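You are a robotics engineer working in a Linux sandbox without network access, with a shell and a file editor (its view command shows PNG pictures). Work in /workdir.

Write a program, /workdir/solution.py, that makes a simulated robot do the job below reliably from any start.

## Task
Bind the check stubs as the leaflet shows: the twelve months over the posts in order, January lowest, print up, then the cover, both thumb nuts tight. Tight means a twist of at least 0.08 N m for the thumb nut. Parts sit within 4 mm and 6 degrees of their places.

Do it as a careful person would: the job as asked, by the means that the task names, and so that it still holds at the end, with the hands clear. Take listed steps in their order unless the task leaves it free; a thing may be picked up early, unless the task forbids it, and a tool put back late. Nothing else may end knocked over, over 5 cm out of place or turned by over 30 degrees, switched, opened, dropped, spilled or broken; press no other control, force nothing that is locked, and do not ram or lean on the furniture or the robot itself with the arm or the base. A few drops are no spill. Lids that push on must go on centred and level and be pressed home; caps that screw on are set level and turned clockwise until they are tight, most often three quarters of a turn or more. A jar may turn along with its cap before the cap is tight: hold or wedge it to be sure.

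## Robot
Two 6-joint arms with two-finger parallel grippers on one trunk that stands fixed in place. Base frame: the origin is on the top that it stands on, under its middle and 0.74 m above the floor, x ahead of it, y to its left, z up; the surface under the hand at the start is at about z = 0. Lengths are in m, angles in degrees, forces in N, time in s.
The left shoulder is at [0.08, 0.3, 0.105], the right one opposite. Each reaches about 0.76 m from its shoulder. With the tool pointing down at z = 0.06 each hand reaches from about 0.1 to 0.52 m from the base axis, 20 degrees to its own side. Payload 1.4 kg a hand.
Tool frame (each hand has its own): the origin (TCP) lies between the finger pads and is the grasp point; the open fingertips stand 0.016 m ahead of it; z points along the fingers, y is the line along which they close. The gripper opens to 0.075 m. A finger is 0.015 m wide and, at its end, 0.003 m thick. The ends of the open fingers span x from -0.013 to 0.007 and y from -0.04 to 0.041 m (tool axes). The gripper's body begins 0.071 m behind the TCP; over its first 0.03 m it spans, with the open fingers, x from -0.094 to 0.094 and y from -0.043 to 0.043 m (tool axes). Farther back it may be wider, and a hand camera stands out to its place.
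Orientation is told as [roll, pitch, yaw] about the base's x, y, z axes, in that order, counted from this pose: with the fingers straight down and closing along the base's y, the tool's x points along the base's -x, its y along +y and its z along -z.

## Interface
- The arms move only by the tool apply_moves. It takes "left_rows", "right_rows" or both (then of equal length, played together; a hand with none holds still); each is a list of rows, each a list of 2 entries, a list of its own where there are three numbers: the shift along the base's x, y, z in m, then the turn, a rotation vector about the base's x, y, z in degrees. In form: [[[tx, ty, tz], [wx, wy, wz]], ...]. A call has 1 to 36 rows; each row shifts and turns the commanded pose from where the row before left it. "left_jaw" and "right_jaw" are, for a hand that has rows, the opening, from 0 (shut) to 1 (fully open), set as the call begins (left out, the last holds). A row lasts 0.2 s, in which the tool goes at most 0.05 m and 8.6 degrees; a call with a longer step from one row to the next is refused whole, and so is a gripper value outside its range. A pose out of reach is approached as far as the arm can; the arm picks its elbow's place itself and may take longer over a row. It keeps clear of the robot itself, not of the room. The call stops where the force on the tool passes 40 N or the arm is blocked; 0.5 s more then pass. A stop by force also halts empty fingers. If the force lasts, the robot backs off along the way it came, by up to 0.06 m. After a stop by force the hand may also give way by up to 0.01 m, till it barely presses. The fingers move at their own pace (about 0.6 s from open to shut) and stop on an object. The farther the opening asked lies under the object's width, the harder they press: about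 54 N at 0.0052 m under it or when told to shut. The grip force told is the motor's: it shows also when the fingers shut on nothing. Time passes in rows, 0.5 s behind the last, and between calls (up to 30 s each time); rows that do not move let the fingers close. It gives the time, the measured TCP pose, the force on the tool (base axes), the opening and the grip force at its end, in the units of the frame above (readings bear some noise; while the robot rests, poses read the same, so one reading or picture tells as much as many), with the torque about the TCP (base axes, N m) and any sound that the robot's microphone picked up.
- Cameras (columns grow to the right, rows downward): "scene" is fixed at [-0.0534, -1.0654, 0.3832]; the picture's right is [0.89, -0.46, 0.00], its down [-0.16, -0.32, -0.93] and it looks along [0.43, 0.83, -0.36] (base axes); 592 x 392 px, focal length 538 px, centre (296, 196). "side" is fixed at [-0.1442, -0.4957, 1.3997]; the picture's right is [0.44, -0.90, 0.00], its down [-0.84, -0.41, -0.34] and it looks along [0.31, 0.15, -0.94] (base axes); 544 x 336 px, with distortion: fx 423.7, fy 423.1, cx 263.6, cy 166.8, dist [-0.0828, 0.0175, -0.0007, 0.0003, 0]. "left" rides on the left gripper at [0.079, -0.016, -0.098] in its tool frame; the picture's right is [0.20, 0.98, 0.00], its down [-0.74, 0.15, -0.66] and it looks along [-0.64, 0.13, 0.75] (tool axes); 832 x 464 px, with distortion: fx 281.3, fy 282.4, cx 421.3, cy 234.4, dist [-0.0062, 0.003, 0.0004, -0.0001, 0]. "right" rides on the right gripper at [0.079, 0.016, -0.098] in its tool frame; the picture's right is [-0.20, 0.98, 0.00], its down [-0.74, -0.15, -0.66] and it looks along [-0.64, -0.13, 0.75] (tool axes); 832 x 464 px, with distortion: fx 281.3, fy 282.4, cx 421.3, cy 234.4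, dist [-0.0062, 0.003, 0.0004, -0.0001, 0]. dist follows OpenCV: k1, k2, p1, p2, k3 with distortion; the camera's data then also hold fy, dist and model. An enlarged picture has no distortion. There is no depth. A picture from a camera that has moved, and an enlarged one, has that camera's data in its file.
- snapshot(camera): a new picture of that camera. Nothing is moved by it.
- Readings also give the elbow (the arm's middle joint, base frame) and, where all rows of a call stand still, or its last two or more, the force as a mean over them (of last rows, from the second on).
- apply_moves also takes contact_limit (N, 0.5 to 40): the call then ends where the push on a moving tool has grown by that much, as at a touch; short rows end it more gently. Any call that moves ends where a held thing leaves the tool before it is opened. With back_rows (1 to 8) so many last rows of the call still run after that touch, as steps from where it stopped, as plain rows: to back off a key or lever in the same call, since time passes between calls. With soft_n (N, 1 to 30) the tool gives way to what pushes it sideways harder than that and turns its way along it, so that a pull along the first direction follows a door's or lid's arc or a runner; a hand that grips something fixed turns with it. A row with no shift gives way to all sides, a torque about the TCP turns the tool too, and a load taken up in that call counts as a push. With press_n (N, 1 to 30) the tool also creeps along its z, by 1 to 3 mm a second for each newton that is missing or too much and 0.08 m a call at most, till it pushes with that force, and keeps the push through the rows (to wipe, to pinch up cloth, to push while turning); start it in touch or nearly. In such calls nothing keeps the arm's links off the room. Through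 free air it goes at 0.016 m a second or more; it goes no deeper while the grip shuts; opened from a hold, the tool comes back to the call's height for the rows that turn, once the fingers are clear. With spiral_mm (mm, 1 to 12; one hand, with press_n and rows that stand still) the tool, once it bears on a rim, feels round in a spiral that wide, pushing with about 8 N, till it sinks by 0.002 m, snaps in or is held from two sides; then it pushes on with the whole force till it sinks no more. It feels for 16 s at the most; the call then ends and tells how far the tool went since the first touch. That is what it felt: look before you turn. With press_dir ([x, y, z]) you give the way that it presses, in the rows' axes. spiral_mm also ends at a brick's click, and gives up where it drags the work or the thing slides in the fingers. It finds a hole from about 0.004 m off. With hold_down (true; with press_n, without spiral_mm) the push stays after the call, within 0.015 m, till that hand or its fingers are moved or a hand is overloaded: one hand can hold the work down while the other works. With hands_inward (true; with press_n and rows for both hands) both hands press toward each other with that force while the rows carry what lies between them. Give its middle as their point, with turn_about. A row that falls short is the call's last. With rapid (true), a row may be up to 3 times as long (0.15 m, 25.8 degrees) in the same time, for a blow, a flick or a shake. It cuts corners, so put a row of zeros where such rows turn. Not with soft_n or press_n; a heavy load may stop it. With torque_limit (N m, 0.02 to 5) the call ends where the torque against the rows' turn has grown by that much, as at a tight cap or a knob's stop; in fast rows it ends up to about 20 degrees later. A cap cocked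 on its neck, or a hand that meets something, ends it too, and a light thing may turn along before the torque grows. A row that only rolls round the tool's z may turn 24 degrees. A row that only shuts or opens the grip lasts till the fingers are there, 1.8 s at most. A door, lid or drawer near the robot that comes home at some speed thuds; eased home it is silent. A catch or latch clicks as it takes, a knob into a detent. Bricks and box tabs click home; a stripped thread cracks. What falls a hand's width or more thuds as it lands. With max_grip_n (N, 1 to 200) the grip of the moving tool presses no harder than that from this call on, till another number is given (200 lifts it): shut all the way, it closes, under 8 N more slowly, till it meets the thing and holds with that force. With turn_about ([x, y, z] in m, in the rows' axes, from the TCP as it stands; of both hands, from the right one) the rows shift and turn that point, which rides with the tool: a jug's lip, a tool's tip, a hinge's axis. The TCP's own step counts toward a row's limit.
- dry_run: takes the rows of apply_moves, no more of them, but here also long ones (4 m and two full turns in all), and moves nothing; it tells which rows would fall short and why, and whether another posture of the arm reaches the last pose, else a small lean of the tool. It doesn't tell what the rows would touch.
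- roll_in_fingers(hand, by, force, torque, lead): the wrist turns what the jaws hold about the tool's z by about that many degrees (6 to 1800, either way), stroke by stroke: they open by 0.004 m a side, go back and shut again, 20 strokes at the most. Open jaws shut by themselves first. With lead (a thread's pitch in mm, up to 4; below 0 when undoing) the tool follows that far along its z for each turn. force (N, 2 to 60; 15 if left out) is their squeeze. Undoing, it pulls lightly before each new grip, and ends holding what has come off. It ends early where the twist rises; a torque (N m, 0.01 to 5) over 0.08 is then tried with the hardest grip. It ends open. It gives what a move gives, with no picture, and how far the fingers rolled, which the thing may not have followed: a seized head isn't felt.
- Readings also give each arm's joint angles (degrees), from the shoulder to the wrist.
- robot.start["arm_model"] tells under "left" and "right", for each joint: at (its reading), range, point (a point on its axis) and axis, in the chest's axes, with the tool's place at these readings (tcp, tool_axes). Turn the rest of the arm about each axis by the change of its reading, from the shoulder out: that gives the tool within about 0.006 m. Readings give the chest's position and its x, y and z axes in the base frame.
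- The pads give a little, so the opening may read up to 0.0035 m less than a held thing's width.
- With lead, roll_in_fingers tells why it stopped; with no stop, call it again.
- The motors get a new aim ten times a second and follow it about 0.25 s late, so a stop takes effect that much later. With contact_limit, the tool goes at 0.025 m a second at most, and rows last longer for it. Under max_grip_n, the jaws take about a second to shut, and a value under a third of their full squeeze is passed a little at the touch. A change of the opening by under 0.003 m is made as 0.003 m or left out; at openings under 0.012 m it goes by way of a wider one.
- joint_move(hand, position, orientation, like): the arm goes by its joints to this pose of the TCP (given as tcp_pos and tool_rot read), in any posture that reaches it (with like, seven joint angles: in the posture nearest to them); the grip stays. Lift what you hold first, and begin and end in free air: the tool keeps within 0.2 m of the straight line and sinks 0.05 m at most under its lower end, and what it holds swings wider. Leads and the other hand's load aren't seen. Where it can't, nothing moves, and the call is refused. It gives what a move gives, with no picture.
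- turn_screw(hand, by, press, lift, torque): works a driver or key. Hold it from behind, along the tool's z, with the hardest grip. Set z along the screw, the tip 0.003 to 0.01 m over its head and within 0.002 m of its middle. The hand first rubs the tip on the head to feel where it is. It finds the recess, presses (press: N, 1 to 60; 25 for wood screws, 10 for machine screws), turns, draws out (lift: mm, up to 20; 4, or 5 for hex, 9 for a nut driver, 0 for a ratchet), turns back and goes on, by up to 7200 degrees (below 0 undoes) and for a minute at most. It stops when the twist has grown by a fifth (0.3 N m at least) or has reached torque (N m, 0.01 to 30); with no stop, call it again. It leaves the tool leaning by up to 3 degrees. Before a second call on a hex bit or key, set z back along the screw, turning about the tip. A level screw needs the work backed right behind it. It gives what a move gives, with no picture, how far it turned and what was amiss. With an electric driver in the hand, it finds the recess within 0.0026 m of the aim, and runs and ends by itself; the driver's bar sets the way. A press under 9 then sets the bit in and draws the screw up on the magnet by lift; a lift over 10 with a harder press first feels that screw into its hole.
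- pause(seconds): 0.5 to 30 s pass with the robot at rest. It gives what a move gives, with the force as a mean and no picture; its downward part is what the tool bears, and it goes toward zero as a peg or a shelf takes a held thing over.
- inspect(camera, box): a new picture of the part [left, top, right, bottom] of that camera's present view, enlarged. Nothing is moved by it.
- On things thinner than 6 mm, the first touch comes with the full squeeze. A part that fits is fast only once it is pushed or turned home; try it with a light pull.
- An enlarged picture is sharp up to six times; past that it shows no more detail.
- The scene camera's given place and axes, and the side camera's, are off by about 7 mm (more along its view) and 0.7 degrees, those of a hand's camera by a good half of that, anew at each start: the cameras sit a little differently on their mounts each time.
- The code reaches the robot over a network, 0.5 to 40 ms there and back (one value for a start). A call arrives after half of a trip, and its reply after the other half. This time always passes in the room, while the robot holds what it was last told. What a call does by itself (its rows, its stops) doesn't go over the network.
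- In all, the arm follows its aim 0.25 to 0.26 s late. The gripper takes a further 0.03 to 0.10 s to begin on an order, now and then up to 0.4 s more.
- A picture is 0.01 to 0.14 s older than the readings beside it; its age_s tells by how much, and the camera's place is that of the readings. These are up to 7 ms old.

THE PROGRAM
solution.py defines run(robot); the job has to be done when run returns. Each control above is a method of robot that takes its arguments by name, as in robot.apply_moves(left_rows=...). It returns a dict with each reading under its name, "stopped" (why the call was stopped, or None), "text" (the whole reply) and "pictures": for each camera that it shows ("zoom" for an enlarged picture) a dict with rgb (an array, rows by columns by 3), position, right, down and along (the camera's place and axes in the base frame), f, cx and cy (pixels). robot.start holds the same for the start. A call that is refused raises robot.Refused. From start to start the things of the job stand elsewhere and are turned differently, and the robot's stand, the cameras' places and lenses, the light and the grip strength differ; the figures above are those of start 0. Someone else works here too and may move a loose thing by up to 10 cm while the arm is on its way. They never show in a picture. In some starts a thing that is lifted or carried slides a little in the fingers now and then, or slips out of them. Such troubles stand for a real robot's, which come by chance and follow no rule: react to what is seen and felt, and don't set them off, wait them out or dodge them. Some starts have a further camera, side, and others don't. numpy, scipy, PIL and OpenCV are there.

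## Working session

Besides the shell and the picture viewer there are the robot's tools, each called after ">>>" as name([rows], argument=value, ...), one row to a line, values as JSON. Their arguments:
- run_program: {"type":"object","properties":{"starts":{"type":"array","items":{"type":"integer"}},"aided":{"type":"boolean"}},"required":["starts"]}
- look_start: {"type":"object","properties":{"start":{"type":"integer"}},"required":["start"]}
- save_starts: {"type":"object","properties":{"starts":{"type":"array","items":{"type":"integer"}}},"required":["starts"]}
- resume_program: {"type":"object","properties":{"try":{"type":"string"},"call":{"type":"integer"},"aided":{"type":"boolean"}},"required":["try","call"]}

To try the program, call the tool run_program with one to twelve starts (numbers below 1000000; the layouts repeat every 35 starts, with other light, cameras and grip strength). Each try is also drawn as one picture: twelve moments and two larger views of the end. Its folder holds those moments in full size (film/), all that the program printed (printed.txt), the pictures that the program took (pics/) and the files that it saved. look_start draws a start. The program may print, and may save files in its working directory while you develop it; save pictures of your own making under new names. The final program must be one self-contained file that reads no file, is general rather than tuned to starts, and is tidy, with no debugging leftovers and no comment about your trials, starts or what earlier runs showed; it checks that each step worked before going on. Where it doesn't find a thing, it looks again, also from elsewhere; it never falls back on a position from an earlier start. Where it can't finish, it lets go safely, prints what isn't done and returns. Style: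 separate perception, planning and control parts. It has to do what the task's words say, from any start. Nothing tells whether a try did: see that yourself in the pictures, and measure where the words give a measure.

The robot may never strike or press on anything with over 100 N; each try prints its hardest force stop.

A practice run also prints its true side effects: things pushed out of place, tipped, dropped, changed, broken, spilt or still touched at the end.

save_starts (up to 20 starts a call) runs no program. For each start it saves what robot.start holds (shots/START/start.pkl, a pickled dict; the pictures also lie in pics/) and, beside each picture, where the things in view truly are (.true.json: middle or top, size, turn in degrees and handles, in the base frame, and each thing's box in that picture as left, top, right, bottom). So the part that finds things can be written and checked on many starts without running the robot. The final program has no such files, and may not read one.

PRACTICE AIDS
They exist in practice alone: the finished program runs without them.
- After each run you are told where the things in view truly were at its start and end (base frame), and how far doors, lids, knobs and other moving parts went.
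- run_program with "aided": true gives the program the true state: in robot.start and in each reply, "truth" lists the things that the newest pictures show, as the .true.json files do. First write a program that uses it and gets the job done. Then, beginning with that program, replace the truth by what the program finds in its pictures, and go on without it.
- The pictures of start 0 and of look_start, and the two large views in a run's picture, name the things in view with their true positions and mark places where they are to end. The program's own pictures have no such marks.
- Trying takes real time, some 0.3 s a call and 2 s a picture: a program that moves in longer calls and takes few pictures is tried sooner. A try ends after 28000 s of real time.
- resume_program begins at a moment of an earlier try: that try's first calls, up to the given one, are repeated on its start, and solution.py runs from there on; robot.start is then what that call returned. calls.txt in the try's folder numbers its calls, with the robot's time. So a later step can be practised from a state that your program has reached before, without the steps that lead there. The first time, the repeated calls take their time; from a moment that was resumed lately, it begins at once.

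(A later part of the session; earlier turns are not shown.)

>>> run_program(starts=[297,280,299,301,312,302,284,289,286,290,300,314])

```text
start 297: the program ran to its end; ended at 1069 s after 739 calls; force stops 0; side effects: none; picture: runs/033_start297/film.png
truly, at the start (base frame, m): stub file middle [0.273, 0.205, 0.081], turned -92.0 degrees; january stub pad middle [0.3, -0.078, 0.011], turned -88.0 degrees; february stub pad middle [0.027, 0.128, 0.005], turned -19.0 degrees; march stub pad middle [0.395, 0.058, 0.011], turned -90.0 degrees; april stub pad middle [0.3, 0.352, 0.011], turned -86.0 degrees; may stub pad middle [0.192, 0.519, 0.011], turned -40.0 degrees; june stub pad middle [0.453, 0.356, 0.01], turned -26.0 degrees; july stub pad middle [0.124, -0.076, 0.009], turned -23.0 degrees; august stub pad middle [0.395, -0.078, 0.011], turned -90.0 degrees; september stub pad middle [0.3, 0.058, 0.011], turned -86.0 degrees; october stub pad middle [0.193, 0.327, 0.011], turned -13.0 degrees; november stub pad middle [0.395, 0.488, 0.011], turned -88.0 degrees; december stub pad middle [0.3, 0.488, 0.011], turned -93.0 degrees; stub file cover middle [0.395, 0.205, 0.01], turned -92.0 degrees; thumb nut middle [0.144, 0.262, 0.007], turned -39.0 degrees; thumb nut middle [0.186, 0.207, 0.013], turned 155.0 degrees
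truly, at the end (base frame, m): stub file middle [0.273, 0.205, 0.081], turned -92.0 degrees; january stub pad middle [0.274, 0.204, 0.023], turned -93.0 degrees; february stub pad middle [0.273, 0.205, 0.033], turned -92.0 degrees; march stub pad middle [0.273, 0.204, 0.043], turned -93.0 degrees; april stub pad middle [0.272, 0.204, 0.053], turned -93.0 degrees; may stub pad middle [0.273, 0.204, 0.063], turned -92.0 degrees; june stub pad middle [0.273, 0.204, 0.072], turned -92.0 degrees; july stub pad middle [0.273, 0.204, 0.082], turned -92.0 degrees; august stub pad middle [0.272, 0.204, 0.092], turned -92.0 degrees; september stub pad middle [0.272, 0.204, 0.102], turned -92.0 degrees; october stub pad middle [0.272, 0.204, 0.112], turned -93.0 degrees; november stub pad middle [0.273, 0.204, 0.122], turned -93.0 degrees; december stub pad middle [0.272, 0.205, 0.132], turned -92.0 degrees; stub file cover middle [0.274, 0.205, 0.141], turned -92.0 degrees; thumb nut middle [0.288, 0.239, 0.154], turned 15.0 degrees; thumb nut middle [0.285, 0.169, 0.154], turned -91.0 degrees

start 280: the program ran to its end; ended at 1042 s after 711 calls; force stops 0; side effects: none; picture: runs/033_start280/film.png
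truly, at the start (base frame, m): stub file middle [0.27, -0.295, 0.081], turned -90.0 degrees; january stub pad middle [0.281, -0.579, 0.011], turned 81.0 degrees; february stub pad middle [0.169, -0.427, 0.011], turned 168.0 degrees; march stub pad middle [0.395, -0.442, 0.011], turned -90.0 degrees; april stub pad middle [0.321, -0.149, 0.011], turned -175.0 degrees; may stub pad middle [0.205, -0.012, 0.011], turned -92.0 degrees; june stub pad middle [0.45, -0.094, 0.01], turned 106.0 degrees; july stub pad middle [0.148, -0.552, 0.01], turned 65.0 degrees; august stub pad middle [0.395, -0.578, 0.011], turned -90.0 degrees; september stub pad middle [0.3, -0.442, 0.011], turned -86.0 degrees; october stub pad middle [0.148, -0.143, 0.01], turned 124.0 degrees; november stub pad middle [0.421, 0.021, 0.011], turned 170.0 degrees; december stub pad middle [0.3, -0.012, 0.011], turned -93.0 degrees; stub file cover middle [0.369, -0.295, 0.01], turned 89.0 degrees; thumb nut middle [0.202, -0.341, 0.013], turned -61.0 degrees; thumb nut middle [0.061, -0.468, 0.007], turned 63.0 degrees
truly, at the end (base frame, m): stub file middle [0.27, -0.295, 0.081], turned -90.0 degrees; january stub pad middle [0.27, -0.295, 0.023], turned -90.0 degrees; february stub pad middle [0.271, -0.295, 0.033], turned -90.0 degrees; march stub pad middle [0.27, -0.295, 0.043], turned -91.0 degrees; april stub pad middle [0.27, -0.296, 0.053], turned -90.0 degrees; may stub pad middle [0.27, -0.296, 0.063], turned -90.0 degrees; june stub pad middle [0.27, -0.296, 0.072], turned -91.0 degrees; july stub pad middle [0.27, -0.295, 0.082], turned -90.0 degrees; august stub pad middle [0.27, -0.296, 0.092], turned -90.0 degrees; september stub pad middle [0.27, -0.296, 0.102], turned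 -90.0 degrees; october stub pad middle [0.269, -0.296, 0.112], turned -90.0 degrees; november stub pad middle [0.271, -0.295, 0.122], turned -90.0 degrees; december stub pad middle [0.271, -0.295, 0.132], turned -90.0 degrees; stub file cover middle [0.271, -0.295, 0.141], turned -90.0 degrees; thumb nut middle [0.284, -0.33, 0.154], turned 62.0 degrees; thumb nut middle [0.284, -0.26, 0.154], turned 151.0 degrees

start 299: the program ran to its end; ended at 1301 s after 994 calls; force stops 0; side effects: none; picture: runs/033_start299/film.png
truly, at the start (base frame, m): stub file middle [0.32, -0.145, 0.081], turned -90.0 degrees; january stub pad middle [0.35, -0.428, 0.011], turned -88.0 degrees; february stub pad middle [0.255, -0.292, 0.011], turned -93.0 degrees; march stub pad middle [0.445, -0.292, 0.011], turned -90.0 degrees; april stub pad middle [0.35, 0.002, 0.011], turned -86.0 degrees; may stub pad middle [0.262, 0.057, 0.011], turned -90.0 degrees; june stub pad middle [0.469, 0.045, 0.011], turned -1.0 degrees; july stub pad middle [0.173, -0.406, 0.009], turned 159.0 degrees; august stub pad middle [0.445, -0.428, 0.011], turned -90.0 degrees; september stub pad middle [0.35, -0.292, 0.011], turned -86.0 degrees; october stub pad middle [0.099, 0.031, 0.005], turned 96.0 degrees; november stub pad middle [0.456, 0.145, 0.011], turned 98.0 degrees; december stub pad middle [0.35, 0.138, 0.011], turned -93.0 degrees; stub file cover middle [0.436, -0.135, 0.01], turned -7.0 degrees; thumb nut middle [0.147, -0.276, 0.007], turned -1.0 degrees; thumb nut middle [0.283, -0.053, 0.013], turned 92.0 degrees
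truly, at the end (base frame, m): stub file middle [0.321, -0.145, 0.081], turned -90.0 degrees; january stub pad middle [0.321, -0.145, 0.023], turned -90.0 degrees; february stub pad middle [0.322, -0.145, 0.033], turned -91.0 degrees; march stub pad middle [0.32, -0.146, 0.043], turned -90.0 degrees; april stub pad middle [0.321, -0.146, 0.053], turned -90.0 degrees; may stub pad middle [0.322, -0.146, 0.063], turned -90.0 degrees; june stub pad middle [0.32, -0.146, 0.072], turned -90.0 degrees; july stub pad middle [0.321, -0.145, 0.082], turned -90.0 degrees; august stub pad middle [0.321, -0.145, 0.092], turned -90.0 degrees; september stub pad middle [0.322, -0.146, 0.102], turned -90.0 degrees; october stub pad middle [0.322, -0.146, 0.112], turned -90.0 degrees; november stub pad middle [0.322, -0.146, 0.122], turned -90.0 degrees; december stub pad middle [0.321, -0.146, 0.132], turned -90.0 degrees; stub file cover middle [0.322, -0.146, 0.141], turned -90.0 degrees; thumb nut middle [0.335, -0.18, 0.154], turned 77.0 degrees; thumb nut middle [0.335, -0.11, 0.154], turned 137.0 degrees

start 301: the program ran to its end; ended at 1104 s after 789 calls; force stops 0; side effects: none; picture: runs/033_start301/film.png
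truly, at the start (base frame, m): stub file middle [0.297, -0.143, 0.081], turned 149.0 degrees; january stub pad middle [0.35, -0.428, 0.011], turned -88.0 degrees; february stub pad middle [0.18, -0.292, 0.009], turned -12.0 degrees; march stub pad middle [0.445, -0.292, 0.011], turned -90.0 degrees; april stub pad middle [0.35, 0.002, 0.011], turned -86.0 degrees; may stub pad middle [0.121, 0.08, 0.005], turned -96.0 degrees; june stub pad middle [0.457, 0.0, 0.011], turned 146.0 degrees; july stub pad middle [0.221, -0.442, 0.011], turned 53.0 degrees; august stub pad middle [0.445, -0.428, 0.011], turned -90.0 degrees; september stub pad middle [0.35, -0.292, 0.011], turned -86.0 degrees; october stub pad middle [0.264, 0.091, 0.011], turned 112.0 degrees; november stub pad middle [0.467, 0.148, 0.011], turned 171.0 degrees; december stub pad middle [0.35, 0.138, 0.011], turned -93.0 degrees; stub file cover middle [0.445, -0.145, 0.01], turned -92.0 degrees; thumb nut middle [0.125, -0.221, 0.007], turned -10.0 degrees; thumb nut middle [0.238, -0.358, 0.013], turned -177.0 degrees
truly, at the end (base frame, m): stub file middle [0.297, -0.144, 0.081], turned 148.0 degrees; january stub pad middle [0.297, -0.144, 0.023], turned 148.0 degrees; february stub pad middle [0.298, -0.144, 0.033], turned 148.0 degrees; march stub pad middle [0.297, -0.145, 0.043], turned 148.0 degrees; april stub pad middle [0.297, -0.143, 0.053], turned 148.0 degrees; may stub pad middle [0.297, -0.143, 0.063], turned 148.0 degrees; june stub pad middle [0.297, -0.143, 0.072], turned 148.0 degrees; july stub pad middle [0.296, -0.144, 0.082], turned 148.0 degrees; august stub pad middle [0.296, -0.144, 0.092], turned 148.0 degrees; september stub pad middle [0.296, -0.145, 0.102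], turned 148.0 degrees; october stub pad middle [0.296, -0.144, 0.112], turned 148.0 degrees; november stub pad middle [0.296, -0.144, 0.122], turned 148.0 degrees; december stub pad middle [0.296, -0.144, 0.132], turned 149.0 degrees; stub file cover middle [0.296, -0.144, 0.141], turned 148.0 degrees; thumb nut middle [0.319, -0.174, 0.154], turned 75.0 degrees; thumb nut middle [0.26, -0.138, 0.154], turned -45.0 degrees

start 312: the program ran to its end; ended at 1412 s after 937 calls; force stops 0; side effects: none; picture: runs/033_start312/film.png
truly, at the start (base frame, m): stub file middle [0.32, -0.145, 0.081], turned -90.0 degrees; january stub pad middle [0.35, -0.428, 0.011], turned -88.0 degrees; february stub pad middle [0.255, -0.292, 0.011], turned -93.0 degrees; march stub pad middle [0.445, -0.292, 0.011], turned -90.0 degrees; april stub pad middle [0.35, 0.002, 0.011], turned -86.0 degrees; may stub pad middle [0.255, 0.138, 0.011], turned -92.0 degrees; june stub pad middle [0.493, 0.018, 0.011], turned 35.0 degrees; july stub pad middle [0.242, -0.391, 0.011], turned 0.0 degrees; august stub pad middle [0.445, -0.428, 0.011], turned -90.0 degrees; september stub pad middle [0.35, -0.292, 0.011], turned -86.0 degrees; october stub pad middle [0.136, 0.117, 0.005], turned -170.0 degrees; november stub pad middle [0.445, 0.138, 0.011], turned -88.0 degrees; december stub pad middle [0.35, 0.138, 0.011], turned -93.0 degrees; stub file cover middle [0.445, -0.145, 0.01], turned -92.0 degrees; thumb nut middle [0.136, -0.233, 0.007], turned 92.0 degrees; thumb nut middle [0.254, -0.08, 0.013], turned -68.0 degrees
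truly, at the end (base frame, m): stub file middle [0.321, -0.145, 0.081], turned -90.0 degrees; january stub pad middle [0.321, -0.145, 0.023], turned -90.0 degrees; february stub pad middle [0.321, -0.145, 0.033], turned -90.0 degrees; march stub pad middle [0.321, -0.146, 0.043], turned -90.0 degrees; april stub pad middle [0.321, -0.144, 0.053], turned -90.0 degrees; may stub pad middle [0.322, -0.144, 0.063], turned -90.0 degrees; june stub pad middle [0.32, -0.144, 0.072], turned -90.0 degrees; july stub pad middle [0.321, -0.145, 0.082], turned -91.0 degrees; august stub pad middle [0.321, -0.146, 0.092], turned -91.0 degrees; september stub pad middle [0.321, -0.146, 0.102], turned -91.0 degrees; october stub pad middle [0.321, -0.146, 0.112], turned -91.0 degrees; november stub pad middle [0.321, -0.146, 0.122], turned -91.0 degrees; december stub pad middle [0.322, -0.146, 0.132], turned -90.0 degrees; stub file cover middle [0.322, -0.145, 0.141], turned -90.0 degrees; thumb nut middle [0.335, -0.11, 0.154], turned 106.0 degrees; thumb nut middle [0.335, -0.18, 0.154], turned 62.0 degrees

start 302: the program ran to its end; ended at 1052 s after 744 calls; force stops 0; side effects: none; picture: runs/033_start302/film.png
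truly, at the start (base frame, m): stub file middle [0.32, 0.155, 0.081], turned -90.0 degrees; january stub pad middle [0.35, -0.128, 0.011], turned -88.0 degrees; february stub pad middle [0.108, 0.084, 0.005], turned 130.0 degrees; march stub pad middle [0.445, 0.008, 0.011], turned -90.0 degrees; april stub pad middle [0.35, 0.302, 0.011], turned -86.0 degrees; may stub pad middle [0.241, 0.42, 0.011], turned -173.0 degrees; june stub pad middle [0.452, 0.32, 0.011], turned 40.0 degrees; july stub pad middle [0.22, -0.141, 0.011], turned -37.0 degrees; august stub pad middle [0.445, -0.128, 0.011], turned -90.0 degrees; september stub pad middle [0.35, 0.008, 0.011], turned -86.0 degrees; october stub pad middle [0.255, 0.302, 0.011], turned -92.0 degrees; november stub pad middle [0.433, 0.472, 0.011], turned 96.0 degrees; december stub pad middle [0.35, 0.438, 0.011], turned -93.0 degrees; stub file cover middle [0.442, 0.182, 0.01], turned -14.0 degrees; thumb nut middle [0.198, 0.129, 0.01], turned -164.0 degrees; thumb nut middle [0.219, 0.222, 0.013], turned 93.0 degrees
truly, at the end (base frame, m): stub file middle [0.321, 0.156, 0.081], turned -90.0 degrees; january stub pad middle [0.321, 0.156, 0.023], turned -90.0 degrees; february stub pad middle [0.321, 0.156, 0.033], turned -90.0 degrees; march stub pad middle [0.321, 0.156, 0.043], turned -90.0 degrees; april stub pad middle [0.321, 0.155, 0.053], turned -90.0 degrees; may stub pad middle [0.321, 0.156, 0.063], turned -90.0 degrees; june stub pad middle [0.321, 0.156, 0.072], turned -90.0 degrees; july stub pad middle [0.32, 0.156, 0.082], turned -90.0 degrees; august stub pad middle [0.321, 0.156, 0.092], turned -90.0 degrees; september stub pad middle [0.32, 0.156, 0.102], turned -90.0 degrees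; october stub pad middle [0.321, 0.156, 0.112], turned -89.0 degrees; november stub pad middle [0.32, 0.156, 0.122], turned -90.0 degrees; december stub pad middle [0.321, 0.157, 0.132], turned -90.0 degrees; stub file cover middle [0.321, 0.155, 0.141], turned -90.0 degrees; thumb nut middle [0.335, 0.121, 0.154], turned -131.0 degrees; thumb nut middle [0.335, 0.191, 0.154], turned -149.0 degrees

start 284: the program ran to its end; ended at 1082 s after 765 calls; force stops 0; side effects: none; picture: runs/033_start284/film.png
truly, at the start (base frame, m): stub file middle [0.32, -0.095, 0.081], turned -90.0 degrees; january stub pad middle [0.35, -0.378, 0.011], turned -88.0 degrees; february stub pad middle [0.19, -0.226, 0.009], turned 100.0 degrees; march stub pad middle [0.445, -0.242, 0.011], turned -90.0 degrees; april stub pad middle [0.35, 0.052, 0.011], turned -86.0 degrees; may stub pad middle [0.24, 0.214, 0.011], turned -35.0 degrees; june stub pad middle [0.456, 0.073, 0.011], turned -11.0 degrees; july stub pad middle [0.176, -0.367, 0.009], turned 64.0 degrees; august stub pad middle [0.445, -0.378, 0.011], turned -90.0 degrees; september stub pad middle [0.35, -0.242, 0.011], turned -86.0 degrees; october stub pad middle [0.255, 0.052, 0.011], turned -92.0 degrees; november stub pad middle [0.468, 0.169, 0.011], turned -160.0 degrees; december stub pad middle [0.35, 0.188, 0.011], turned -93.0 degrees; stub file cover middle [0.441, -0.125, 0.01], turned -24.0 degrees; thumb nut middle [0.196, -0.017, 0.009], turned -139.0 degrees; thumb nut middle [0.207, -0.103, 0.013], turned 116.0 degrees
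truly, at the end (base frame, m): stub file middle [0.322, -0.095, 0.081], turned -91.0 degrees; january stub pad middle [0.321, -0.095, 0.023], turned -91.0 degrees; february stub pad middle [0.322, -0.095, 0.033], turned -91.0 degrees; march stub pad middle [0.321, -0.095, 0.043], turned -91.0 degrees; april stub pad middle [0.321, -0.094, 0.053], turned -91.0 degrees; may stub pad middle [0.321, -0.095, 0.063], turned -91.0 degrees; june stub pad middle [0.321, -0.094, 0.072], turned -91.0 degrees; july stub pad middle [0.322, -0.094, 0.082], turned -91.0 degrees; august stub pad middle [0.322, -0.094, 0.092], turned -90.0 degrees; september stub pad middle [0.322, -0.094, 0.102], turned -91.0 degrees; october stub pad middle [0.322, -0.095, 0.112], turned -91.0 degrees; november stub pad middle [0.321, -0.095, 0.122], turned -90.0 degrees; december stub pad middle [0.322, -0.095, 0.132], turned -90.0 degrees; stub file cover middle [0.321, -0.095, 0.141], turned -90.0 degrees; thumb nut middle [0.336, -0.06, 0.154], turned 167.0 degrees; thumb nut middle [0.335, -0.13, 0.154], turned -148.0 degrees

start 289: the program ran to its end; ended at 1195 s after 871 calls; force stops 0; side effects: none; picture: runs/033_start289/film.png
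truly, at the start (base frame, m): stub file middle [0.32, -0.045, 0.081], turned -90.0 degrees; january stub pad middle [0.35, -0.328, 0.011], turned -88.0 degrees; february stub pad middle [0.122, -0.129, 0.005], turned -111.0 degrees; march stub pad middle [0.445, -0.192, 0.011], turned -90.0 degrees; april stub pad middle [0.35, 0.102, 0.011], turned -86.0 degrees; may stub pad middle [0.194, 0.257, 0.01], turned 6.0 degrees; june stub pad middle [0.436, 0.1, 0.011], turned 96.0 degrees; july stub pad middle [0.194, -0.339, 0.01], turned -78.0 degrees; august stub pad middle [0.445, -0.328, 0.011], turned -90.0 degrees; september stub pad middle [0.35, -0.192, 0.011], turned -86.0 degrees; october stub pad middle [0.255, 0.102, 0.011], turned -92.0 degrees; november stub pad middle [0.445, 0.238, 0.011], turned -88.0 degrees; december stub pad middle [0.35, 0.203, 0.011], turned 1.0 degrees; stub file cover middle [0.41, -0.048, 0.01], turned -88.0 degrees; thumb nut middle [0.237, -0.045, 0.013], turned 41.0 degrees; thumb nut middle [0.236, -0.231, 0.013], turned 93.0 degrees
truly, at the end (base frame, m): stub file middle [0.321, -0.045, 0.081], turned -90.0 degrees; january stub pad middle [0.32, -0.045, 0.023], turned -90.0 degrees; february stub pad middle [0.32, -0.045, 0.033], turned -90.0 degrees; march stub pad middle [0.32, -0.045, 0.043], turned -90.0 degrees; april stub pad middle [0.321, -0.045, 0.053], turned -90.0 degrees; may stub pad middle [0.321, -0.044, 0.063], turned -90.0 degrees; june stub pad middle [0.321, -0.046, 0.072], turned -91.0 degrees; july stub pad middle [0.321, -0.045, 0.082], turned -91.0 degrees; august stub pad middle [0.321, -0.046, 0.092], turned -90.0 degrees; september stub pad middle [0.321, -0.044, 0.102], turned -90.0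 degrees; october stub pad middle [0.321, -0.044, 0.112], turned -90.0 degrees; november stub pad middle [0.321, -0.045, 0.122], turned -90.0 degrees; december stub pad middle [0.321, -0.045, 0.132], turned -90.0 degrees; stub file cover middle [0.32, -0.044, 0.141], turned -90.0 degrees; thumb nut middle [0.334, -0.08, 0.154], turned 62.0 degrees; thumb nut middle [0.335, -0.01, 0.154], turned -163.0 degrees

start 286: the program ran to its end; ended at 1137 s after 787 calls; force stops 0; side effects: none; picture: runs/033_start286/film.png
truly, at the start (base frame, m): stub file middle [0.32, -0.145, 0.081], turned -90.0 degrees; january stub pad middle [0.35, -0.428, 0.011], turned -88.0 degrees; february stub pad middle [0.255, -0.292, 0.011], turned -93.0 degrees; march stub pad middle [0.445, -0.292, 0.011], turned -90.0 degrees; april stub pad middle [0.35, 0.002, 0.011], turned -86.0 degrees; may stub pad middle [0.267, 0.032, 0.011], turned -105.0 degrees; june stub pad middle [0.472, -0.004, 0.011], turned -58.0 degrees; july stub pad middle [0.209, -0.446, 0.011], turned -3.0 degrees; august stub pad middle [0.445, -0.428, 0.011], turned -90.0 degrees; september stub pad middle [0.35, -0.292, 0.011], turned -86.0 degrees; october stub pad middle [0.12, 0.039, 0.005], turned -118.0 degrees; november stub pad middle [0.462, 0.132, 0.011], turned 0.0 degrees; december stub pad middle [0.35, 0.138, 0.011], turned -93.0 degrees; stub file cover middle [0.416, -0.147, 0.01], turned -101.0 degrees; thumb nut middle [0.147, -0.218, 0.007], turned -66.0 degrees; thumb nut middle [0.197, -0.24, 0.01], turned -109.0 degrees
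truly, at the end (base frame, m): stub file middle [0.32, -0.145, 0.081], turned -90.0 degrees; january stub pad middle [0.32, -0.145, 0.023], turned -91.0 degrees; february stub pad middle [0.32, -0.145, 0.033], turned -91.0 degrees; march stub pad middle [0.32, -0.144, 0.043], turned -90.0 degrees; april stub pad middle [0.319, -0.144, 0.053], turned -90.0 degrees; may stub pad middle [0.32, -0.144, 0.063], turned -90.0 degrees; june stub pad middle [0.319, -0.144, 0.072], turned -91.0 degrees; july stub pad middle [0.32, -0.144, 0.082], turned -91.0 degrees; august stub pad middle [0.319, -0.145, 0.092], turned -90.0 degrees; september stub pad middle [0.32, -0.145, 0.102], turned -90.0 degrees; october stub pad middle [0.32, -0.145, 0.112], turned -91.0 degrees; november stub pad middle [0.319, -0.144, 0.122], turned -90.0 degrees; december stub pad middle [0.32, -0.144, 0.132], turned -90.0 degrees; stub file cover middle [0.319, -0.145, 0.141], turned -91.0 degrees; thumb nut middle [0.334, -0.11, 0.154], turned 18.0 degrees; thumb nut middle [0.334, -0.18, 0.154], turned -120.0 degrees

start 290: the program ran to its end; ended at 1201 s after 827 calls; force stops 0; side effects: none; picture: runs/033_start290/film.png
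truly, at the start (base frame, m): stub file middle [0.31, -0.096, 0.081], turned -90.0 degrees; january stub pad middle [0.338, -0.379, 0.011], turned -88.0 degrees; february stub pad middle [0.209, -0.221, 0.011], turned -2.0 degrees; march stub pad middle [0.434, -0.244, 0.011], turned -90.0 degrees; april stub pad middle [0.342, 0.051, 0.011], turned -86.0 degrees; may stub pad middle [0.032, 0.119, 0.005], turned -126.0 degrees; june stub pad middle [0.441, 0.087, 0.011], turned 175.0 degrees; july stub pad middle [0.174, -0.385, 0.01], turned 168.0 degrees; august stub pad middle [0.433, -0.38, 0.011], turned -90.0 degrees; september stub pad middle [0.339, -0.243, 0.011], turned -86.0 degrees; october stub pad middle [0.225, 0.035, 0.011], turned -22.0 degrees; november stub pad middle [0.438, 0.186, 0.011], turned -88.0 degrees; december stub pad middle [0.343, 0.187, 0.011], turned -93.0 degrees; stub file cover middle [0.417, -0.078, 0.01], turned -70.0 degrees; thumb nut middle [0.199, -0.049, 0.013], turned 159.0 degrees; thumb nut middle [0.234, -0.152, 0.013], turned 151.0 degrees
truly, at the end (base frame, m): stub file middle [0.311, -0.095, 0.081], turned -91.0 degrees; january stub pad middle [0.31, -0.095, 0.023], turned -91.0 degrees; february stub pad middle [0.311, -0.095, 0.033], turned -91.0 degrees; march stub pad middle [0.311, -0.095, 0.043], turned -91.0 degrees; april stub pad middle [0.31, -0.095, 0.053], turned -91.0 degrees; may stub pad middle [0.31, -0.095, 0.063], turned -91.0 degrees; june stub pad middle [0.311, -0.095, 0.072], turned -91.0 degrees; july stub pad middle [0.311, -0.096, 0.082], turned -91.0 degrees; august stub pad middle [0.31, -0.096, 0.092], turned -91.0 degrees; september stub pad middle [0.31, -0.095, 0.102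], turned -91.0 degrees; october stub pad middle [0.31, -0.095, 0.112], turned -91.0 degrees; november stub pad middle [0.31, -0.095, 0.122], turned -91.0 degrees; december stub pad middle [0.31, -0.095, 0.132], turned -91.0 degrees; stub file cover middle [0.31, -0.094, 0.141], turned -91.0 degrees; thumb nut middle [0.325, -0.06, 0.154], turned -104.0 degrees; thumb nut middle [0.324, -0.13, 0.154], turned -164.0 degrees

start 300: the program ran to its end; ended at 1243 s after 939 calls; force stops 0; side effects: none; picture: runs/033_start300/film.png
truly, at the start (base frame, m): stub file middle [0.27, -0.095, 0.081], turned -90.0 degrees; january stub pad middle [0.3, -0.378, 0.011], turned -88.0 degrees; february stub pad middle [0.205, -0.242, 0.011], turned -93.0 degrees; march stub pad middle [0.395, -0.242, 0.011], turned -90.0 degrees; april stub pad middle [0.28, 0.044, 0.011], turned -95.0 degrees; may stub pad middle [0.192, 0.177, 0.011], turned 12.0 degrees; june stub pad middle [0.437, 0.046, 0.011], turned 124.0 degrees; july stub pad middle [0.183, -0.391, 0.011], turned -174.0 degrees; august stub pad middle [0.411, -0.371, 0.011], turned 102.0 degrees; september stub pad middle [0.3, -0.242, 0.011], turned -86.0 degrees; october stub pad middle [0.147, 0.061, 0.01], turned 83.0 degrees; november stub pad middle [0.395, 0.188, 0.011], turned -88.0 degrees; december stub pad middle [0.3, 0.188, 0.011], turned -93.0 degrees; stub file cover middle [0.395, -0.095, 0.01], turned -92.0 degrees; thumb nut middle [0.147, -0.02, 0.01], turned -87.0 degrees; thumb nut middle [0.01, -0.183, 0.007], turned -117.0 degrees
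truly, at the end (base frame, m): stub file middle [0.271, -0.094, 0.081], turned -90.0 degrees; january stub pad middle [0.27, -0.095, 0.023], turned -90.0 degrees; february stub pad middle [0.272, -0.094, 0.033], turned -90.0 degrees; march stub pad middle [0.271, -0.094, 0.043], turned -90.0 degrees; april stub pad middle [0.271, -0.094, 0.053], turned -90.0 degrees; may stub pad middle [0.271, -0.094, 0.063], turned -90.0 degrees; june stub pad middle [0.271, -0.095, 0.072], turned -90.0 degrees; july stub pad middle [0.271, -0.095, 0.082], turned -90.0 degrees; august stub pad middle [0.27, -0.093, 0.092], turned -90.0 degrees; september stub pad middle [0.271, -0.094, 0.102], turned -90.0 degrees; october stub pad middle [0.27, -0.095, 0.112], turned -90.0 degrees; november stub pad middle [0.271, -0.093, 0.122], turned -90.0 degrees; december stub pad middle [0.27, -0.094, 0.132], turned -90.0 degrees; stub file cover middle [0.271, -0.094, 0.141], turned -89.0 degrees; thumb nut middle [0.285, -0.129, 0.154], turned -70.0 degrees; thumb nut middle [0.285, -0.059, 0.154], turned 137.0 degrees

start 314: the program ran to its end; ended at 1198 s after 827 calls; force stops 0; side effects: none; picture: runs/033_start314/film.png
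truly, at the start (base frame, m): stub file middle [0.32, -0.145, 0.081], turned -90.0 degrees; january stub pad middle [0.35, -0.428, 0.011], turned -88.0 degrees; february stub pad middle [0.179, -0.275, 0.008], turned 97.0 degrees; march stub pad middle [0.445, -0.292, 0.011], turned -90.0 degrees; april stub pad middle [0.35, 0.002, 0.011], turned -86.0 degrees; may stub pad middle [0.255, 0.138, 0.011], turned -92.0 degrees; june stub pad middle [0.465, 0.016, 0.011], turned 89.0 degrees; july stub pad middle [0.255, -0.428, 0.011], turned -93.0 degrees; august stub pad middle [0.426, -0.413, 0.011], turned -91.0 degrees; september stub pad middle [0.35, -0.292, 0.011], turned -86.0 degrees; october stub pad middle [0.101, 0.128, 0.005], turned 70.0 degrees; november stub pad middle [0.468, 0.163, 0.011], turned 144.0 degrees; december stub pad middle [0.35, 0.138, 0.011], turned -93.0 degrees; stub file cover middle [0.452, -0.156, 0.01], turned -106.0 degrees; thumb nut middle [0.242, -0.338, 0.013], turned 179.0 degrees; thumb nut middle [0.251, -0.276, 0.013], turned -127.0 degrees
truly, at the end (base frame, m): stub file middle [0.321, -0.145, 0.081], turned -90.0 degrees; january stub pad middle [0.32, -0.146, 0.023], turned -90.0 degrees; february stub pad middle [0.32, -0.144, 0.033], turned -90.0 degrees; march stub pad middle [0.321, -0.145, 0.043], turned -90.0 degrees; april stub pad middle [0.32, -0.145, 0.053], turned -90.0 degrees; may stub pad middle [0.321, -0.145, 0.063], turned -90.0 degrees; june stub pad middle [0.32, -0.146, 0.072], turned -91.0 degrees; july stub pad middle [0.32, -0.145, 0.082], turned -90.0 degrees; august stub pad middle [0.321, -0.144, 0.092], turned -91.0 degrees; september stub pad middle [0.321, -0.145, 0.102], turned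 -90.0 degrees; october stub pad middle [0.321, -0.146, 0.112], turned -90.0 degrees; november stub pad middle [0.32, -0.145, 0.122], turned -90.0 degrees; december stub pad middle [0.32, -0.145, 0.132], turned -91.0 degrees; stub file cover middle [0.321, -0.144, 0.141], turned -90.0 degrees; thumb nut middle [0.334, -0.18, 0.154], turned -58.0 degrees; thumb nut middle [0.335, -0.11, 0.154], turned -14.0 degrees
```

```bash
cd /workdir && cmp solution.py bak/final_033.py && for d in runs/033_*; do echo "$d printed: [$(cat $d/printed.txt 2>/dev/null | head -c 300)]"; done; ls runs/033_start297 runs/033_start297/film; head -20 runs/033_start297/calls.txt; tail -40 runs/033_start297/calls.txt | cut -c1-260
```

```text
runs/033_start280 printed: []
runs/033_start284 printed: []
runs/033_start286 printed: []
runs/033_start289 printed: []
runs/033_start290 printed: []
runs/033_start297 printed: []
runs/033_start299 printed: []
runs/033_start300 printed: []
runs/033_start301 printed: []
runs/033_start302 printed: []
runs/033_start312 printed: []
runs/033_start314 printed: []
runs/033_start297:
calls.txt
film
film.png
pics
printed.txt
solution.py

runs/033_start297/film:
00_0s.png
01_45s.png
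02_91s.png
03_136s.png
04_198s.png
05_273s.png
06_340s.png
07_472s.png
08_652s.png
09_851s.png
10_945s.png
11_1069s.png
1 2.9 s apply_moves
2 5.7 s apply_moves
3 10.1 s apply_moves
4 10.1 s snapshot
5 13.8 s apply_moves
6 13.8 s snapshot
7 16.4 s apply_moves
8 16.4 s snapshot
9 18.4 s apply_moves
10 18.4 s snapshot
11 25.6 s apply_moves
12 25.6 s snapshot
13 30.7 s apply_moves
14 34.8 s apply_moves
15 34.8 s snapshot
16 39.1 s apply_moves
17 39.1 s snapshot
18 44.7 s apply_moves
19 44.7 s snapshot
20 48.0 s apply_moves
700 1000.0 s apply_moves
701 1004.1 s apply_moves
702 1004.8 s apply_moves
703 1005.5 s apply_moves
704 1006.6 s apply_moves
705 1011.3 s apply_moves
706 1012.2 s apply_moves
707 1016.5 s apply_moves
708 1017.6 s apply_moves
709 1022.3 s apply_moves
710 1023.2 s apply_moves
711 1027.3 s apply_moves
712 1027.3 s inspect
713 1027.4 s snapshot
714 1028.2 s apply_moves
715 1028.9 s apply_moves
716 1030.0 s apply_moves
717 1034.3 s apply_moves
718 1035.2 s apply_moves
719 1039.3 s apply_moves
720 1040.0 s apply_moves
721 1041.3 s apply_moves
722 1045.6 s apply_moves
723 1046.5 s apply_moves
724 1050.7 s apply_moves
725 1051.3 s apply_moves
726 1052.5 s apply_moves
727 1056.3 s apply_moves
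728 1057.4 s apply_moves
729 1059.5 s apply_moves
730 1060.2 s apply_moves
731 1060.9 s apply_moves
732 1062.0 s apply_moves
733 1063.4 s apply_moves
734 1064.3 s apply_moves
735 1065.4 s apply_moves
736 1065.4 s inspect
737 1065.5 s snapshot
738 1066.6 s apply_moves
739 1069.1 s apply_moves
```

View /workdir/runs/033_start297/film.png

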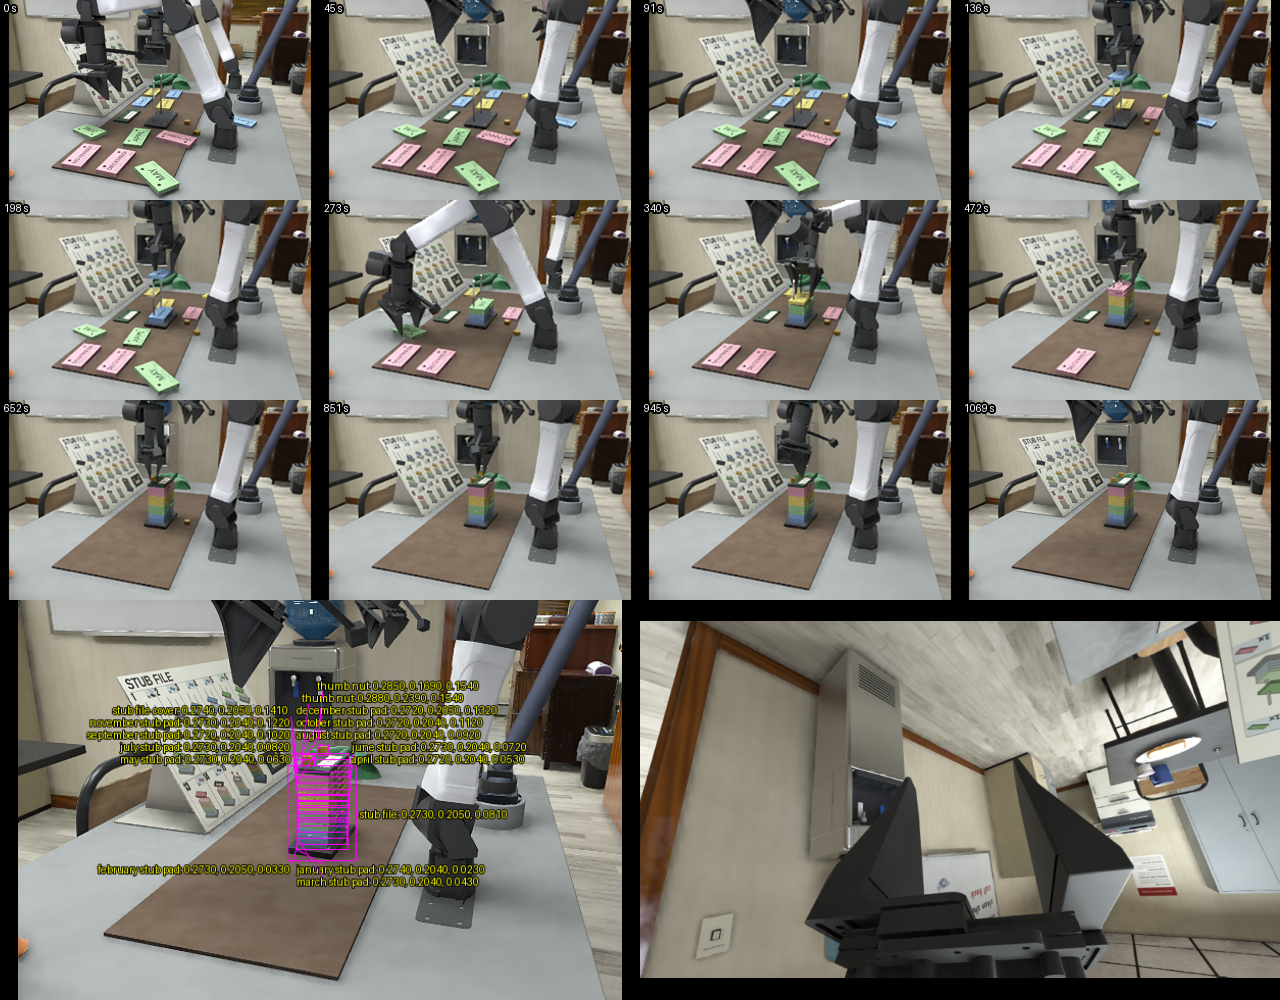

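```bash
cd /workdir && python3 - <<'E'
import glob,cv2,numpy as np
tiles=[]
for d in sorted(glob.glob('runs/033_*')):
    im=cv2.imread(sorted(glob.glob(d+'/film/*.png'))[-1])
    im=cv2.resize(im,(440,int(440*im.shape[0]/im.shape[1])),interpolation=cv2.INTER_AREA)
    t=np.zeros((330,440,3),np.uint8); h=min(330,im.shape[0]); t[:h]=im[:h]
    cv2.putText(t,d[-3:],(5,20),0,0.7,(0,255,255),2); tiles.append(t)
cv2.imwrite('pics/ends033.png',np.vstack([np.hstack(tiles[i:i+3]) for i in range(0,12,3)]))
E
```

```text
(no output)
```

View /workdir/pics/ends033.png

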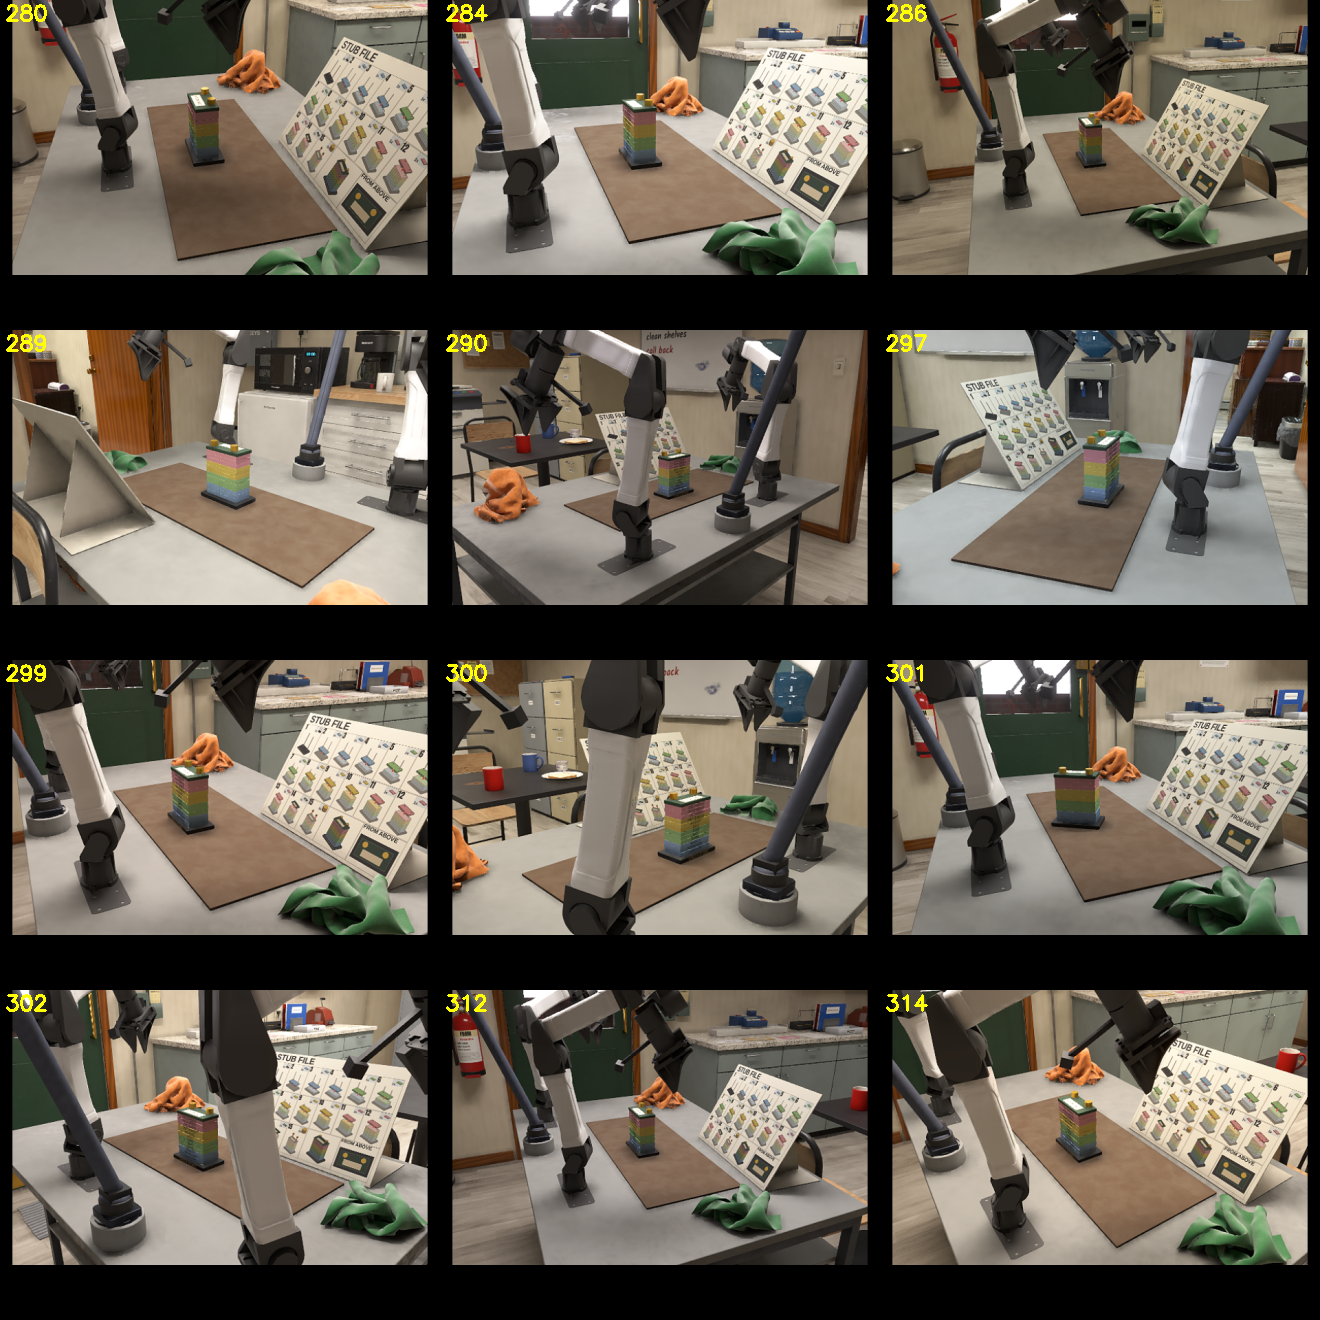

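```bash
cd /workdir && python3 - <<'E'
import glob,cv2,numpy as np
fs=sorted(glob.glob('runs/033_start289/film/*.png')); print(fs)
tiles=[]
for f in (fs[0],fs[5],fs[7],fs[-1]):
    im=cv2.imread(f); s=im.shape[1]/440
    c=im[int(80*s):int(200*s),int(180*s):int(280*s)]
    tiles.append(cv2.resize(c,(400,480),interpolation=cv2.INTER_CUBIC))
cv2.imwrite('pics/z289.png',np.hstack(tiles))
E
```

```text
['runs/033_start289/film/00_0s.png', 'runs/033_start289/film/01_45s.png', 'runs/033_start289/film/02_102s.png', 'runs/033_start289/film/03_145s.png', 'runs/033_start289/film/04_204s.png', 'runs/033_start289/film/05_283s.png', 'runs/033_start289/film/06_402s.png', 'runs/033_start289/film/07_556s.png', 'runs/033_start289/film/08_765s.png', 'runs/033_start289/film/09_895s.png', 'runs/033_start289/film/10_1050s.png', 'runs/033_start289/film/11_1195s.png']
```

View /workdir/pics/z289.png

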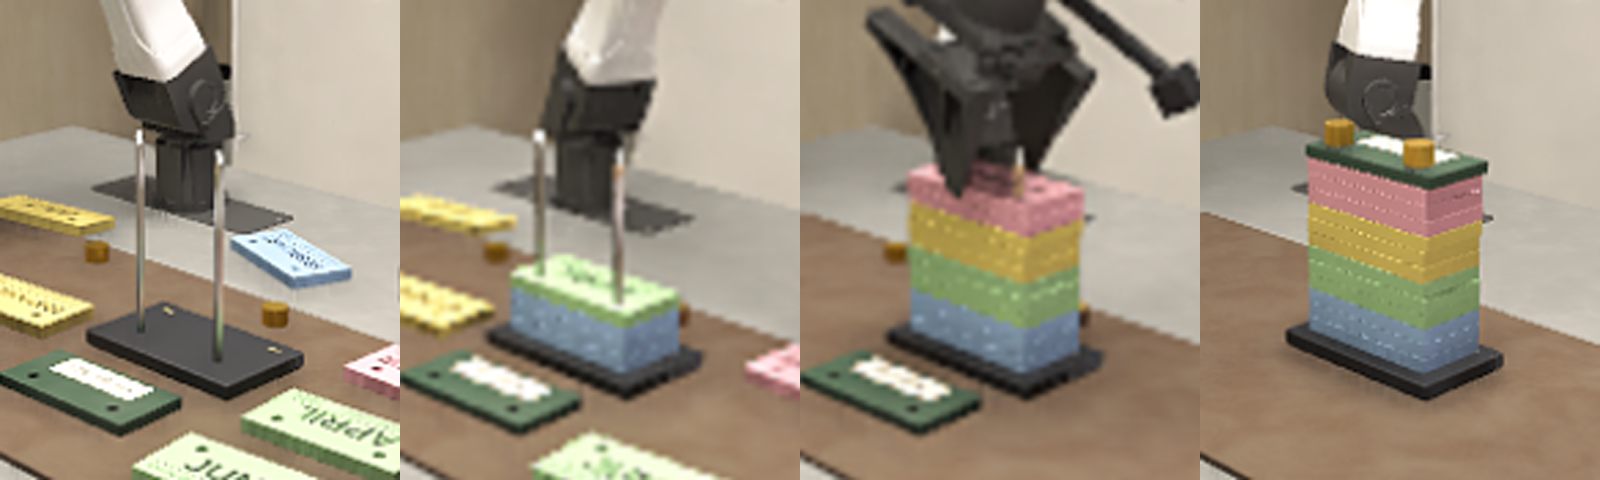

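```bash
cd /workdir && python3 - <<'E'
import glob
s=[int(d.split('start')[1]) for d in glob.glob('runs/029_*')+glob.glob('runs/033_*')]
print(sorted(set(range(35))-{x%35 for x in s}))
print(sorted({int(d.split('start')[1]) for d in glob.glob('runs/*')}))
E
df -h /workdir | tail -1; cmp solution.py bak/final_033.py && echo same
```

```text
[1, 2, 3, 5, 7, 11, 12, 13, 14, 16, 18, 23, 25, 26, 28]
[0, 1, 3, 5, 12, 13, 15, 21, 28, 48, 105, 120, 133, 141, 148, 150, 151, 154, 155, 157, 159, 160, 165, 167, 169, 177, 179, 182, 184, 185, 190, 193, 194, 199, 201, 207, 209, 210, 213, 215, 216, 222, 223, 226, 231, 232, 233, 238, 242, 245, 253, 254, 260, 262, 264, 269, 272, 274, 275, 276, 278, 280, 284, 286, 289, 290, 297, 299, 300, 301, 302, 312, 314]
/dev/vda        252G   11G   71G  14% /
same
```

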